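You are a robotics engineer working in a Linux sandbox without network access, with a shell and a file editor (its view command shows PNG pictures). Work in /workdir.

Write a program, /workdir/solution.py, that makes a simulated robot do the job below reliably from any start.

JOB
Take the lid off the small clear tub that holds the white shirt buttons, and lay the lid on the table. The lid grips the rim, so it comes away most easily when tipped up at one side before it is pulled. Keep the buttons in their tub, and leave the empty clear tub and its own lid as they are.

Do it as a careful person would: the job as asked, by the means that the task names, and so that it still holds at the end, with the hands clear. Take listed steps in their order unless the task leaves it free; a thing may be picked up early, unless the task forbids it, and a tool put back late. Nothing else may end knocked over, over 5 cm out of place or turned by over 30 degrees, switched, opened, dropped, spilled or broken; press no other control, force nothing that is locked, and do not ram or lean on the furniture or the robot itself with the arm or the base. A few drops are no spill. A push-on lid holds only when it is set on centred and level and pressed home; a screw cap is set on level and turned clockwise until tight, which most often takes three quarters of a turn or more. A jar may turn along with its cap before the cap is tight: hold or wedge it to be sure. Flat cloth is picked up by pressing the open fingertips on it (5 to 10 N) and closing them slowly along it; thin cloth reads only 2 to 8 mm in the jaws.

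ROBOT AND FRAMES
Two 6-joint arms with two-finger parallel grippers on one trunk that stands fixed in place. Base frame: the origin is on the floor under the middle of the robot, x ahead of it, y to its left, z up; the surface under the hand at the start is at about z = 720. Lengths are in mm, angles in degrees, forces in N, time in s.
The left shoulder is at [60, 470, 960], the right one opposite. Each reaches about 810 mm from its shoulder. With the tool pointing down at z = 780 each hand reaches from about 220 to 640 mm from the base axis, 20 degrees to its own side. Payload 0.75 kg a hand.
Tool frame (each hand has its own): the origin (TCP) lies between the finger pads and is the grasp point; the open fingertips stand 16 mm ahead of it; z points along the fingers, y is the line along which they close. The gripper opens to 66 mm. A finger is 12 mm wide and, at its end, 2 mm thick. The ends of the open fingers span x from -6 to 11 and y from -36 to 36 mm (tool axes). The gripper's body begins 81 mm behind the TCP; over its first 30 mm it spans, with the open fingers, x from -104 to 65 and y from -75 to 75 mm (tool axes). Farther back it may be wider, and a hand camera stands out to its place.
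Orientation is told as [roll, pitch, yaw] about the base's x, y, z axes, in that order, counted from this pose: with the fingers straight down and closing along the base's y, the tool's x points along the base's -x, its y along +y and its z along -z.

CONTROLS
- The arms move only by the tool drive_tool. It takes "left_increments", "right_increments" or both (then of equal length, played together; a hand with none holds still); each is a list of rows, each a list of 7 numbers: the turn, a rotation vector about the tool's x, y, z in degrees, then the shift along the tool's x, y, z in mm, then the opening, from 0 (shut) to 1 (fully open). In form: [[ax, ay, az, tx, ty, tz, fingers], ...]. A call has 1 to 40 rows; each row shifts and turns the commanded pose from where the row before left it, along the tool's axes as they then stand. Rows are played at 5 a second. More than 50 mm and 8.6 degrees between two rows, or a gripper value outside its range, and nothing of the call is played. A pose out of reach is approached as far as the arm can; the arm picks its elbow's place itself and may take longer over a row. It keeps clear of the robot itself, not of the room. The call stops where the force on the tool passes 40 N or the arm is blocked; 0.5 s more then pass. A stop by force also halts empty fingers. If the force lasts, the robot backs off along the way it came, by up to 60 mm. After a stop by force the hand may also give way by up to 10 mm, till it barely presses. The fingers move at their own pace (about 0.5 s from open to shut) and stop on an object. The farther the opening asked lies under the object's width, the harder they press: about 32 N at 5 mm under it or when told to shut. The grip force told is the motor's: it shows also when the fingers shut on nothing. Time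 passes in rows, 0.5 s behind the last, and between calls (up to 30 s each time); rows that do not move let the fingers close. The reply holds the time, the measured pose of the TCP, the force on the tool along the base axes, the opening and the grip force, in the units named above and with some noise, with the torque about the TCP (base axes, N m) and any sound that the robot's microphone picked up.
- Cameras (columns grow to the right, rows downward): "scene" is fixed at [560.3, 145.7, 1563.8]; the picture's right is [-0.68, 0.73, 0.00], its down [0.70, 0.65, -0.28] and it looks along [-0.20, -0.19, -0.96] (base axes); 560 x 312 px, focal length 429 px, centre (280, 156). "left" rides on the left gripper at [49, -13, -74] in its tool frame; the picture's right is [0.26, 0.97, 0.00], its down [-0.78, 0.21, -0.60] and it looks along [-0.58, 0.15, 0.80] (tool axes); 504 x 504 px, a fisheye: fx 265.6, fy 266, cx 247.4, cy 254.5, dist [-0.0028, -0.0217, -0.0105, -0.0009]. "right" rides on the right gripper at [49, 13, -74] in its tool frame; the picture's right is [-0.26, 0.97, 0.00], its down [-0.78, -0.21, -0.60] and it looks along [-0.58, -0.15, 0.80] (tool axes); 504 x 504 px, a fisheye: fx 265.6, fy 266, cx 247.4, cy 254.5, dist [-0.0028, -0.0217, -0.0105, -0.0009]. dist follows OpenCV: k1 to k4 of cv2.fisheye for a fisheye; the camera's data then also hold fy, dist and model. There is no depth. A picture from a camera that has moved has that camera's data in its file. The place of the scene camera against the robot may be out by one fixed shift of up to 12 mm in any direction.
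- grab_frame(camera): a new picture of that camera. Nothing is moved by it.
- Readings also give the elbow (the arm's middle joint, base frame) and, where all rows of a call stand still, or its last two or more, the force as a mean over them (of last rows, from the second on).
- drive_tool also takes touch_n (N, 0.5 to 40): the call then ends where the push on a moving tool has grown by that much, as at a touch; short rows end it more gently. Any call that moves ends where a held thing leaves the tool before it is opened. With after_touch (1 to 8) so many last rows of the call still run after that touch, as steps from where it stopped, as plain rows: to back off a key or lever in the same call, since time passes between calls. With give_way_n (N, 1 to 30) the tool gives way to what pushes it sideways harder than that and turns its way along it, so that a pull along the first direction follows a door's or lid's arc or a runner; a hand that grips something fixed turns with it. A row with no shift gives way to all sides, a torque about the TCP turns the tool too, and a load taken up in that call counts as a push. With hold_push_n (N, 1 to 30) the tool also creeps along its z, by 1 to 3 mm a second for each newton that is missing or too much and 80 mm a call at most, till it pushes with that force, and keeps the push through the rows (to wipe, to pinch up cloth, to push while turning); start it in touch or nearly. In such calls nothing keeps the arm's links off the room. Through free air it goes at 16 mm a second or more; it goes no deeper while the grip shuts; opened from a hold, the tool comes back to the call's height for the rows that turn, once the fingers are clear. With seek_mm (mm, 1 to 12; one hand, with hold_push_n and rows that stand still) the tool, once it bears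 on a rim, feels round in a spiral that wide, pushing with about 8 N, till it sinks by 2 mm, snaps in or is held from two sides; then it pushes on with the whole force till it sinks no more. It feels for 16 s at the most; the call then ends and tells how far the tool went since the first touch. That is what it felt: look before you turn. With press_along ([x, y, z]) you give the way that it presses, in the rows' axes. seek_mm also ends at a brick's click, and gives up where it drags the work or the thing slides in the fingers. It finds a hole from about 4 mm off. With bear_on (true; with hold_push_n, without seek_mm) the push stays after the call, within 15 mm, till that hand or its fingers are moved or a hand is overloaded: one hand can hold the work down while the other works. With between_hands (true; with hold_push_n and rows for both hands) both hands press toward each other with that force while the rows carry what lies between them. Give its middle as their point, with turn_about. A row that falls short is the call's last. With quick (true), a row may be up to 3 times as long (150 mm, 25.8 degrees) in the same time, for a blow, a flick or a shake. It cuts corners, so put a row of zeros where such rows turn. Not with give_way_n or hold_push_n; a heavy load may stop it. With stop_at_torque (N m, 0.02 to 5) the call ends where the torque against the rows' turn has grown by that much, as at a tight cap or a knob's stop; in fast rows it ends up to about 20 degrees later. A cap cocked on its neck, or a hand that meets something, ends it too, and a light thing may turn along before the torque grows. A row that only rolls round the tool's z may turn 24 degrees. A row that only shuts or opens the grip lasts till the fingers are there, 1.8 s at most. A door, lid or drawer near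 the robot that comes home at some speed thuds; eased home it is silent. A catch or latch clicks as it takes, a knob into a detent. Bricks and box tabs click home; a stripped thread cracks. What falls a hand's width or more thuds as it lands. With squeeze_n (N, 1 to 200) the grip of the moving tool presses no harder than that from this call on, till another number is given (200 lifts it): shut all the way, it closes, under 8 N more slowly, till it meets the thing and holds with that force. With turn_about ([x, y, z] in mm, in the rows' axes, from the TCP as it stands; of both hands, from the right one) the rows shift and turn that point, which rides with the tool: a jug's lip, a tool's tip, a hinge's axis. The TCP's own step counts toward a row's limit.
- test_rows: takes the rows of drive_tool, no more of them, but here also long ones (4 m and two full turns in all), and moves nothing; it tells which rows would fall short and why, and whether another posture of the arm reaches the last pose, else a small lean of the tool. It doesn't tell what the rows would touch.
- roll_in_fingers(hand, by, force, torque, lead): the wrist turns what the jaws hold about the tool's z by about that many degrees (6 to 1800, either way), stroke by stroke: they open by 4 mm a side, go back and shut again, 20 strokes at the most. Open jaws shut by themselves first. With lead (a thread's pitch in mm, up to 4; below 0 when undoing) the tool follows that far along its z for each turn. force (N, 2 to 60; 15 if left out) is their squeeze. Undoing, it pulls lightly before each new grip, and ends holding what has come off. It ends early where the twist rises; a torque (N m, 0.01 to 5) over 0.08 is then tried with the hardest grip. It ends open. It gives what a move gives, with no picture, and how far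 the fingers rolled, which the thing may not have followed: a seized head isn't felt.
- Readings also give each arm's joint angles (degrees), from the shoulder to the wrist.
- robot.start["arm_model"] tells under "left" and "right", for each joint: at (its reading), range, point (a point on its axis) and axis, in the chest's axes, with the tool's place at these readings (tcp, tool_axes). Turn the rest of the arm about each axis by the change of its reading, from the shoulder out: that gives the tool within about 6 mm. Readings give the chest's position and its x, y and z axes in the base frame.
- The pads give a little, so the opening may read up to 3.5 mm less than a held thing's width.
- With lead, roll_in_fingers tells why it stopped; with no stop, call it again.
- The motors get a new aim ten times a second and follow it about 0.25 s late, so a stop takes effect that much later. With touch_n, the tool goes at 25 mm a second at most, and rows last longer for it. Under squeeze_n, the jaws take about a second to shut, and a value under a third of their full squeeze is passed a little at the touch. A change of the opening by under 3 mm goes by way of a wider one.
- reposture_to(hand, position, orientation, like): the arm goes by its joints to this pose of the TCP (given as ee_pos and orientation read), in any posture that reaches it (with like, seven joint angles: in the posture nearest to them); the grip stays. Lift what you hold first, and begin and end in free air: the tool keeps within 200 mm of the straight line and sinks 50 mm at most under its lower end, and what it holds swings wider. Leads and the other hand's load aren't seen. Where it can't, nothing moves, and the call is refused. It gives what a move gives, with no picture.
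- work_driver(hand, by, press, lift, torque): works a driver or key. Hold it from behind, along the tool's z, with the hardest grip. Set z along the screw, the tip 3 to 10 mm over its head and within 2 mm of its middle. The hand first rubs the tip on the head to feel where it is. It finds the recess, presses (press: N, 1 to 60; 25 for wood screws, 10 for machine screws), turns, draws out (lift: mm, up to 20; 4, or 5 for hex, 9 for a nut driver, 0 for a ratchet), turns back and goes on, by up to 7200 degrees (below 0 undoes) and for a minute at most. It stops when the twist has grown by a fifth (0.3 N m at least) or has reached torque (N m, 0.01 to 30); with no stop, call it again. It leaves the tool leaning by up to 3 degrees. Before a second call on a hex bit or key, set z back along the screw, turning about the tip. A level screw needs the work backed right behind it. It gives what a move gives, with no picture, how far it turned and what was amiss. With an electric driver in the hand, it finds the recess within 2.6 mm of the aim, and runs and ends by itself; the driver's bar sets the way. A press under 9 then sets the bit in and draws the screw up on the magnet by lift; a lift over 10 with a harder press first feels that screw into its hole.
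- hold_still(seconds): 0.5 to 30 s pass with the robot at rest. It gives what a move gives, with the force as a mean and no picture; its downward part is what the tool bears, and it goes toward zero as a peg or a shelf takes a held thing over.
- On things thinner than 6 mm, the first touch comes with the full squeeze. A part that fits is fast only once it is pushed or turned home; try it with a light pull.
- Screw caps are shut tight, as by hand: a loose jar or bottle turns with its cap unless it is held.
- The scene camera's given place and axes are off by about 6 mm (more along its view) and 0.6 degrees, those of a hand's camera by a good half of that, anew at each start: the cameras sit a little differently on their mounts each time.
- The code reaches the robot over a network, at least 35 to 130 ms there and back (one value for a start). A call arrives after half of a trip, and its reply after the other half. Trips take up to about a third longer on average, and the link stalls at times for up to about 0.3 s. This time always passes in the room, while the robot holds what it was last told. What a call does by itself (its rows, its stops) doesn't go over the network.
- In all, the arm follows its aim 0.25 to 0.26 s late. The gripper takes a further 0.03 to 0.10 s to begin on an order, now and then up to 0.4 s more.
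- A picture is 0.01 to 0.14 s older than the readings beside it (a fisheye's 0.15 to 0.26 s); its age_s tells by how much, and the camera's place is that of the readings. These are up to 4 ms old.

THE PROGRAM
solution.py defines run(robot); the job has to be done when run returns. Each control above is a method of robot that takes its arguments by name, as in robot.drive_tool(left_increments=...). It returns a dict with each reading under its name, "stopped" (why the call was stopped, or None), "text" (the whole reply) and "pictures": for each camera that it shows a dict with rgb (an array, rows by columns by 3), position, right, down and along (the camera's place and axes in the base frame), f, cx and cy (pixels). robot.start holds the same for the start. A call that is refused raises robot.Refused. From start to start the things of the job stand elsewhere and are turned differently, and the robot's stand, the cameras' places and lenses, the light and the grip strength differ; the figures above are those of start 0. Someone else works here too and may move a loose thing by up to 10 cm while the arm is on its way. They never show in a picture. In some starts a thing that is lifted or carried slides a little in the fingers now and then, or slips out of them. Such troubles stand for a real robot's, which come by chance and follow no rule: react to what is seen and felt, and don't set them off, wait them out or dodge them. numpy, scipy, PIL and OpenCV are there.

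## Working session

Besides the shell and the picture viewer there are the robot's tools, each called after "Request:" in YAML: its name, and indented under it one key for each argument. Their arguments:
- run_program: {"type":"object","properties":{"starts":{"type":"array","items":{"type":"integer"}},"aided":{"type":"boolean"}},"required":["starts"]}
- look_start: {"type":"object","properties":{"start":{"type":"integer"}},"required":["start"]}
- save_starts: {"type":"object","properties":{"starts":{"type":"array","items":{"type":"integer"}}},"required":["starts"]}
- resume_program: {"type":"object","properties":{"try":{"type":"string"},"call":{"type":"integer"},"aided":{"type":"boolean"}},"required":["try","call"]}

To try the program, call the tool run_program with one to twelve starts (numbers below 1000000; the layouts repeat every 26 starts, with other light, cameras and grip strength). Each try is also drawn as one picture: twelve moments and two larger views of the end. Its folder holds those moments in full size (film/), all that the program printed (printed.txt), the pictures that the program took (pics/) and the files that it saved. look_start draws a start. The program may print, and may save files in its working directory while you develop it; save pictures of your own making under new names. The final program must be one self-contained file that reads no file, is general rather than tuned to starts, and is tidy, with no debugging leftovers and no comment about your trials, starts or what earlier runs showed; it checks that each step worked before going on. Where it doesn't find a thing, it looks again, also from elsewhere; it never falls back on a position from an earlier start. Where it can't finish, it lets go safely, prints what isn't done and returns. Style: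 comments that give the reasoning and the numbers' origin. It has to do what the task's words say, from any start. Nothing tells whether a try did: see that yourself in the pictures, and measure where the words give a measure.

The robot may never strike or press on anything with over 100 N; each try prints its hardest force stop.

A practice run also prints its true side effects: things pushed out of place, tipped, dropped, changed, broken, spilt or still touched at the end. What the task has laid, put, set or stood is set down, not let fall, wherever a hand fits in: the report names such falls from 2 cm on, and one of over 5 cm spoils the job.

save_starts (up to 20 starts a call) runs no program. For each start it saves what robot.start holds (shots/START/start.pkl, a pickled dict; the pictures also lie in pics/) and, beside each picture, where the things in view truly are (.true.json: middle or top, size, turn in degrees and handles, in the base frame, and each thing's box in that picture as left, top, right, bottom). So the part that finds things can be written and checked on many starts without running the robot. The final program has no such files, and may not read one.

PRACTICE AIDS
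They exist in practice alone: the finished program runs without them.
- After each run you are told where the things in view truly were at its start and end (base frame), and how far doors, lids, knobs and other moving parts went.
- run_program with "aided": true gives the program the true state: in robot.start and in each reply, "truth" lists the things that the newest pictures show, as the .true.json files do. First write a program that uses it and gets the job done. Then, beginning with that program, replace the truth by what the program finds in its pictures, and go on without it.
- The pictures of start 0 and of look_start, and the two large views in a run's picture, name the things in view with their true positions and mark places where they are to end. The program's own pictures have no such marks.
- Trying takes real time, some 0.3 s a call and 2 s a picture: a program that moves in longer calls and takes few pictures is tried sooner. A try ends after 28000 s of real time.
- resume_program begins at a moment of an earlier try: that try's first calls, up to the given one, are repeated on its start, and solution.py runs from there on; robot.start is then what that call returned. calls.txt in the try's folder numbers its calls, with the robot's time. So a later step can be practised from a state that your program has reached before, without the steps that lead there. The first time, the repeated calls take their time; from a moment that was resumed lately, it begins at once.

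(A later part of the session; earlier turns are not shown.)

```bash
cd /workdir && cat mk.sh && ./mk.sh && wc -l solution.py src/*.py && cat src/d_job.py
```

```text
#!/bin/bash
cd /workdir/src
if [ "$1" = final ]; then cat a_geometry.py b_vision.py c_arm.py d_job.py | grep -v '# dbg$' > ../solution.py
else cat a_geometry.py b_vision.py c_arm.py dbg.py d_job.py $1 > ../solution.py; fi
python3 -m py_compile ../solution.py
  1119 solution.py
   192 src/a_geometry.py
   272 src/b_vision.py
   215 src/c_arm.py
   385 src/d_job.py
    55 src/dbg.py
  2238 total
# ----------------------------------------------------------------------------------------- the job

ATTEMPTS = 6
# Joint angles that choose the wrist's posture: in these, all of the work lies within the joints' ranges.
LEFT_POSTURE = [25, 55, 0, 61, 40, 55, -86]
RIGHT_POSTURE = [48, 54, 0, 84, 6, -30, -94]
# Clamping force of the first and later pries. Friction on the wall must outlast the lid's grip, which
# takes about 10 N, and the wall bears about 18 N.
CLAMP_FORCES = (11, 12, 13)
PROP_GAP = 34  # the left fingertips span the flat part of the end wall, so the tub cannot swivel
PRY_GAP = 8  # both right fingertips fit under the skirt
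STOP_GAP = 12  # the right fingertips cover the heights at which the lid's edge may arrive
HOOK_GAP = 30  # the upper finger passes well over the lid while the lower one is under it
LAY_DIP = 30  # keeps the gripper's body, 75 mm to either side, off the table
# Places for the lid, from the button tub: toward the robot, where the left hand reaches the table
# easily. The nearest leaves 50 mm between lid and tub.
SPOTS = [(x, y) for y in (10, 50, 90) for x in (-140, -170, -200)]


def wall_inset(z):
    """How far the wall, which leans out by 10 degrees, lies inside the lid's edge at height z."""
    return 10.3 - z * np.tan(np.radians(10))


def hook(y, z, gap=HOOK_GAP, dip=12):
    """The left hand with one finger above the other, the lower tip y outside the lid's edge and z above
    the tub's foot. The wrist is swung 7 degrees toward the robot to keep the shoulder off its limit."""
    return tool_pose([0, y, z], -90, dip, -90, TIP + [0, gap / 2, 0]) @ turn([0, -7, 0], TIP)


class Job:
    def __init__(self, robot):
        self.robot = robot
        self.state = dict(robot.start, lid_loose=False)  # the newest readings
        DBG["state"] = self.state  # dbg
        self.left, self.right = (Arm(robot, hand, self.state) for hand in ("left", "right"))
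        self.place = None  # the button tub as the overview shows it
        self.quarter, self.length = 0, 2 * LID[1]  # which sides the hands work on, and how far apart
        self.pries = 0
        self.spots = list(SPOTS)
        self.lifted = False  # whether the lid has left the tub

    def worked(self, step, *args):
        try:
            step(*args)
            return True
        except (Trouble, self.robot.Refused) as trouble:
            print(f"Setback: {trouble}")
            return False

    def edge(self, arm):
        """The frame under the lid's edge on this arm's side, at the tub's foot, with y to the left."""
        side = 1 if arm is self.left else -1
        return arm.stack.tub @ turn([0, 0, 90 * self.quarter]) @ shift(0, side * self.length / 2, 0)

    def inward(self, arm):
        return unit((arm.stack.tub - self.edge(arm))[:3, 3] * [1, 1, 0])

    def holding(self):
        """Shut jaws read about 2 mm on the lid's panel, 7 mm on its skirt, and 0 on nothing."""
        return self.left.gap == 0 and self.left.read("opening") > 0.8

    # ---- finding the tubs

    def scene(self):
        reply = self.robot.grab_frame(camera="scene")
        listen(reply, self.state)
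        return View(reply["pictures"]["scene"])

    def overviews(self):
        """Views of the table: as it is, with the arms out of the way, and from the hands."""
        yield self.scene()
        for arm, y in ((self.left, 350), (self.right, -350)):
            arm.go_home()
            arm.jump(frame(TOOL_DOWN, [330, y, TABLE_Z + 260]), arm.rest)
        yield self.scene()
        for arm, y in ((self.left, 250), (self.left, 50), (self.right, -200)):
            arm.jump(frame(TOOL_DOWN, [400, y, TABLE_Z + 260]), arm.rest)
            yield arm.look()

    def see(self, arm, whole, tub, guesses=None, least=FAIR_MATCH):
        """Fit the stack in this hand's camera, and return the guess that led to the best fit. Unless
        the match is sure, look again and search twice as widely."""
        lid = loose(2, 1.5) * self.state["lid_loose"]
        fits = []
        for wider, enough in ((1, SURE_MATCH), (2, least)):
            view = arm.look()
            fits += [(*fit_stack(view, guess, wider * whole, wider * tub, wider * lid), guess)
                     for guess in guesses or [arm.stack]]
            match, stack, guess = max(fits, key=lambda fit: fit[0])
            if match > enough:
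                arm.stack = stack
                return guess
        raise Trouble(f"the {arm.hand} camera does not show the tubs where they should be")

    def hover(self, place):
        """Turn the left camera on a place from the arm's own side. That keeps the elbow bent: on a
        stretched arm the joints' friction alone can read as 40 N and stop a move."""
        self.left.jump(shift(*place[:2, 3], TABLE_Z) @ tool_pose([0, 120, 142], -90, 55), LEFT_POSTURE)

    def look_over(self, place, guesses):
        """From straight above, either outline of the stack could be the upper one: the left camera
        decides from the side. Its spread covers the errors of both cameras and of the readings."""
        self.hover(place)
        self.place = self.see(self.left, loose(14, 3), sliding(5, 3), guesses, least=SURE_MATCH).tub

    def locate(self):
        for view in self.overviews():
            tubs = find_lids(view, TABLE_Z + TUB_HEIGHT)
            guesses = [Stack(lower, tub, tub) for tub in tubs for lower in find_lower(view, tub)]
            if any(self.worked(self.look_over, tub, guesses) for tub in tubs):
                return
        raise Trouble("the button tub is not to be seen")

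    def find(self):
        """Bring both hands to within 60 mm of the tub. The spreads shrink with the way since the last
        look, over which the readings' error can have changed."""
        left, right = self.left, self.right
        self.locate()
        self.quarter = int(np.round((-10 - yaw_of(self.place)) / 90))  # the sides facing left and right
        self.length = 2 * LID[1 - self.quarter % 2]
        left.glide(self.edge(left) @ tool_pose([0, 35, 30], -90, 30))
        self.see(left, loose(6, 2), sliding(2, 1.5))
        right.stack = left.stack.moved(self.place @ inv(left.stack.tub))
        right.jump(self.edge(right) @ tool_pose([-100, -57, 125], 45, 20, -90), RIGHT_POSTURE)
        self.see(right, loose(14, 3), sliding(1, 1))
        right.glide(self.edge(right) @ tool_pose([-45, -35, 55], 50, 20, -60))
        self.see(right, loose(6, 2), sliding(1, 1))

    # ---- loosening the lid

    def prop(self, clear):
        """The left fingertips side by side, `clear` off the wall, half way up to the skirt."""
        tip = [0, clear - wall_inset(16), 16]
        return self.edge(self.left) @ tool_pose(tip, -90, 30, 0, [-1.35, 0, 16])

    def lever(self, clear, z):
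        """The right hand with its lower fingertip `clear` off the wall. It comes in at a slant, as its
        reach demands, and is rolled so that its jaws open upward along the leaning wall."""
        tip = [-3 - 0.3 * clear, wall_inset(z) - clear, z]
        return self.edge(self.right) @ tool_pose(tip, 54, 13, -50, [-1.35, PRY_GAP / 2 + 1, 16])

    def approach(self):
        left, right = self.left, self.right
        left.glide(self.prop(14), mm=8)
        self.see(left, loose(4, 1.5), sliding(0.7, 0.7))
        left.grip(PROP_GAP)
        right.glide(self.lever(30, 22), mm=10)
        self.see(right, loose(4, 1.5), sliding(0.7, 0.7))
        right.grip(PRY_GAP)
        right.settle(self.lever(10, 17), mm=5)
        self.see(right, loose(2, 0.7), sliding(0.7, 0.7))
        # Each hand stops short by twice the fit's error: a tub that is clamped before the hands are on
        # their way up gets pressed onto the lower lid.
        for arm, pose in ((left, self.prop(4.5)), (right, self.lever(4.5, 17))):
            arm.glide(shift(0, 0, 9) @ arm.pose, mm=1.2)  # learns the lag of a slow lift, to lift level
            arm.glide(shift(*-6 * self.inward(arm)) @ pose, mm=3)
            arm.settle(pose, mm=3)
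            arm.rest_there()
        dbg_rep(self, "touch")  # dbg

    def pry(self):
        left, right = self.left, self.right
        inward = {arm: self.inward(arm) for arm in (left, right)}
        heights = {arm: arm.pose[2, 3] for arm in inward}
        # Soft arms sink as they press, so the tub is lifted as the clamp tightens and never bears on
        # the lower lid. It also goes 4 mm toward that lid's middle, and 4 mm to the left, which the
        # hook will push it back by.
        aside = 2 * unit((left.stack.lower - left.stack.tub)[:2, 3]) - 2 * inward[left][:2]
        for lift, force in ((4, 5), (11, 8)):
            goals = {arm: shift(*aside, max(1, heights[arm] + lift - arm.pose[2, 3])) @ arm.pose
                     for arm in inward}
            drive({arm: arm.plan(arm.line(goals[arm], mm=1.2), force * inward[arm]) for arm in inward})
            dbg_rep(self, f"{force}N")  # dbg
        force = CLAMP_FORCES[min(self.pries, len(CLAMP_FORCES) - 1)]
        drive({arm: arm.stand(force * inward[arm]) for arm in inward})
        dbg_rep(self, "full", left)  # dbg
        self.pries += 1
        # Open in small steps so as not to flick the lid off, and after the pop on to 24 mm, so that the
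        # skirt is past the rim and does not snap back. At 36 mm the finger is above the lid anyway.
        for gap in range(PRY_GAP + 4, 37, 4):
            right.grip(gap)
            print("gap", gap, right.read("opening"))  # dbg
            if self.state["lid_loose"]:
                right.grip(max(gap, 24))
                break
        dbg_rep(self, "pried")  # dbg
        # As the hands part at 5 mm/s, the tapered tub slides down between them onto the lower lid.
        drive({arm: arm.stand(np.zeros(3)) for arm in inward})
        right.glide(shift(*-20 * inward[right]) @ right.pose, mm=1, learn=False)
        left.glide(shift(*-30 * inward[left]) @ left.pose, mm=4, learn=False)
        dbg_rep(self, "off")  # dbg
        if not self.state["lid_loose"]:
            raise Trouble("the lid did not come loose")

    # ---- lifting the lid off

    def watch(self, least=FAIR_MATCH):
        """Look at the stack anew with the right hand, from above the level of the lid."""
        self.right.glide(self.edge(self.right) @ tool_pose([-50, -35, 65], 50, 22, -90))
        self.right.grip(FULL_OPENING)
        self.see(self.right, loose(6, 2), sliding(5, 3), least=least)

    def backstop(self, clear):
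        """The right fingertips at the height of the lid, `clear` off its edge."""
        return self.edge(self.right) @ tool_pose([3, -clear, 36], 54, 13, -50)

    def block(self):
        """A finger that slides under the loose lid drags it along, so the right hand stands in its way.
        14 mm off, it lets the far skirt get past the rim but leaves the tub itself alone."""
        right = self.right
        self.watch()
        right.glide(self.backstop(25), mm=10)
        self.see(right, loose(4, 1.5), sliding(1.5, 1))
        right.grip(STOP_GAP)
        right.glide(self.backstop(14), mm=3)
        right.glide(self.backstop(1.5), mm=2)  # puts back a lid that has slid away from the hook's side
        dbg_rep(self, "nudged", right)  # dbg
        right.settle(self.backstop(14), mm=3)
        right.rest_there()
        dbg_rep(self, "blocked")  # dbg

    def take(self):
        left, right = self.left, self.right
        left.stack = right.stack.moved(left.stack.lower @ inv(right.stack.lower))
        left.glide(self.edge(left) @ hook(40, 55, dip=25))
        left.grip(HOOK_GAP)
        self.see(left, loose(12, 3), sliding(2.5, 2))  # rolling the wrist changes the readings' error
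        left.settle(self.edge(left) @ hook(18, 27), mm=6)
        self.see(left, loose(4, 1.5), sliding(1.5, 1))
        # Meet the wall 8 mm under the skirt. Aiming 2 mm into it covers the fit's error; the tub gives way.
        edge = self.edge(left)
        left.settle(edge @ hook(0, 28), mm=3)
        left.glide(edge @ hook(-7, 28), mm=2, learn=False)
        dbg_rep(self, "under")  # dbg
        if not self.state["lid_loose"]:
            raise Trouble("the lid has snapped back on")
        # The light tub mostly drops off the rising fingertip by 50 mm, and the lid's overhang stays on it
        # up to about 70 mm, so between these the lid alone is hooked. The rise is plumb rather than along
        # the fitted tub: were the first joint to turn back, its slack would cost the whole overhang.
        left.glide(shift(0, 0, (edge @ hook(-7, 57) - left.pose)[2, 3]) @ left.pose, mm=2, learn=False)
        dbg_rep(self, "hooked", left)  # dbg
        # Slide in till the pads are on the panel. A tub that is still ahead of the finger holds the hands
        # over 10 mm apart; otherwise they miss their places by about 2 mm.
        stop = right.pose
        for goal in (edge @ hook(-30, 65, dip=9), edge @ hook(-42, 69, dip=8)):
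            left.glide(goal, mm=3, learn=False)
            dbg_rep(self, "slid")  # dbg
            print("jam", ((goal - left.pose + right.pose - stop)[:3, 3] @ self.inward(left)).round(1))  # dbg
            if (goal - left.pose + right.pose - stop)[:3, 3] @ self.inward(left) > 6:
                self.unhook()
                raise Trouble("the tub came along with the lid")
        # Bring the upper finger down while the lower one stays.
        gaps = (26, 22, 18, 14, 11)
        left.follow([edge @ hook(-42, 69, gap, dip=8) for gap in gaps], gaps=gaps)
        dbg_rep(self, "narrow", left)  # dbg
        right.glide(shift(0, 0, 10) @ self.backstop(30), mm=5)  # the pinch swings the lid's far end up
        left.grip(0, rows=2, squeeze_n=12)  # ample for a lid of a few grams
        dbg_rep(self, "pinched")  # dbg
        if not self.holding():
            raise Trouble("the finger missed the lid")
        self.lifted = True
        self.hold_up()
        dbg_rep(self, "lifted")  # dbg

    def hold_up(self):
        """Hold the lid over the tub, its far end some 25 mm above the rim."""
        pose = self.edge(self.left) @ hook(-42, 95, gap=6, dip=8)
        self.left.glide(shift(0, 0, (pose - self.left.pose)[2, 3]) @ self.left.pose, mm=6)
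        self.left.glide(pose)

    def unhook(self):
        """Let tub and lid down. The fingertip leaves 10 mm above the rim, and steeply, so that they slide
        off it instead of being dragged along."""
        for y, z in ((-12, 54), (-4, 50), (20, 50)):
            self.left.glide(self.edge(self.left) @ hook(y, z, dip=58), mm=3, degrees=3, learn=False)
            dbg_rep(self, "unh", self.left)  # dbg

    def put_back(self):
        """Rest the lid loosely on the rim, so far over that the lower finger comes down beside the tub."""
        left, edge = self.left, self.edge(self.left)
        self.hold_up()
        for z in (95, 70):
            left.glide(edge @ hook(2, z, gap=6, dip=8), mm=4)
        left.grip(HOOK_GAP)
        dbg_rep(self, "put", left)  # dbg
        for y in (2, 45):
            left.glide(edge @ hook(y, 26), mm=3, learn=False)
            dbg_rep(self, "put", left)  # dbg

    # ---- laying it down

    def free_spot(self):
        """The shift from the tub's foot to a bare patch of the table that has not been tried yet."""
        view = self.scene()
        for spot in self.spots:
            if bare_table(view, self.place[:2, 3] + spot + [0, 10]):  # the lid follows the finger a little
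                self.spots.remove(spot)
                return shift(*spot, -TUB_HEIGHT)
        raise Trouble("no free table is to be seen beside the tub")

    def lay(self):
        left = self.left
        offset = self.free_spot()
        spot = offset @ self.edge(left)
        # Carry it over, tilt it, and sink till its far edge is about to touch: 75 mm of the lid stand
        # out of the jaws, so that edge hangs 45 to 50 mm lower.
        left.glide(spot @ hook(-44, 140, gap=6))
        left.glide(spot @ hook(-44, 85, 6, LAY_DIP), mm=10)
        left.glide(spot @ hook(-44, 58, 6, LAY_DIP), mm=4)
        dbg_rep(self, "far edge down")  # dbg
        if not self.holding():
            raise Trouble("the lid has slipped out of the jaws")
        # Open while sinking on an arc about the far edge: the lid rides down on the lower finger.
        heights, gaps = np.linspace(58, 9, 18), np.linspace(8, 50, 18)
        ys = np.sqrt((self.length - 24) ** 2 - heights ** 2) - self.length
        left.follow([spot @ hook(*step, LAY_DIP) for step in zip(ys, heights, gaps)], gaps=gaps, learn=False)
        dbg_rep(self, "lowered")  # dbg
        # Draw the finger out ever more steeply, so that the near edge slides off it and is not dragged.
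        left.glide(spot @ hook(25, 9, 50, dip=58), mm=3, degrees=3, learn=False)
        dbg_rep(self, "out")  # dbg
        left.glide(spot @ hook(35, 70, 50, dip=58))
        left.grip(FULL_OPENING, squeeze_n=200)
        dbg_rep(self, "laid")  # dbg
        lid = offset @ shift(0, 15, -LID_LOW) @ left.stack.tub
        if not shows_lid(left.look(), lid, loose(3, 1.5) + sliding(9, 4.5)):
            raise Trouble("the lid is not to be seen where it was laid")

    def check_lid_at(self, lid):
        self.hover(lid)
        if not shows_lid(self.left.look(), lid, loose(14, 3)):
            raise Trouble("the left camera shows no lid on the table there")

    def find_laid_lid(self):
        """Look for a lid lying flat on the table, clear of the tub, and confirm it from close by."""
        lids = [lid for lid in find_lids(self.scene(), TABLE_Z - LID_LOW)
                if norm((lid - self.place)[:2, 3]) > LID[0] + FOOT[0]]
        if not any(self.worked(self.check_lid_at, lid) for lid in lids):
            self.left.go_home()
            raise Trouble("the lid is not to be seen on the table")

    def check_tub(self):
        self.right.stack = self.right.stack._replace(lid=None)
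        self.watch(least=0.26)  # the lower tub by itself would match less

    # ---- the whole

    def remove_lid(self):
        """One attempt, which leaves out what earlier attempts have already achieved."""
        if self.holding():
            self.hold_up()
        else:
            self.find()
            if not self.state["lid_loose"]:
                self.approach()
                self.pry()
            self.block()
            self.take()
        self.lay()

    def retreat(self):
        """Take both hands away, each with a second try; return whether they got there."""
        return all([self.worked(arm.go_home) or self.worked(arm.go_home) for arm in (self.left, self.right)])


def run(robot):
    job = Job(robot)
    undone = []
    for _ in range(ATTEMPTS):
        if job.worked(job.remove_lid):
            if not job.worked(job.check_tub):
                undone.append("the open tub could not be seen standing in its place")
            break
        if not job.holding():
            job.retreat()
            if job.lifted and job.worked(job.find_laid_lid):
                break
    else:
        if job.holding():
            job.worked(job.put_back)
        undone.append("the lid is not lying on the table" if job.lifted else "the lid is still on the tub")
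    if not job.retreat():
        undone.append("a hand could not be taken away")
    job.scene()  # dbg
    print("Not done: " + "; ".join(undone) + "." if undone else "Done: the lid lies on the table.")
```

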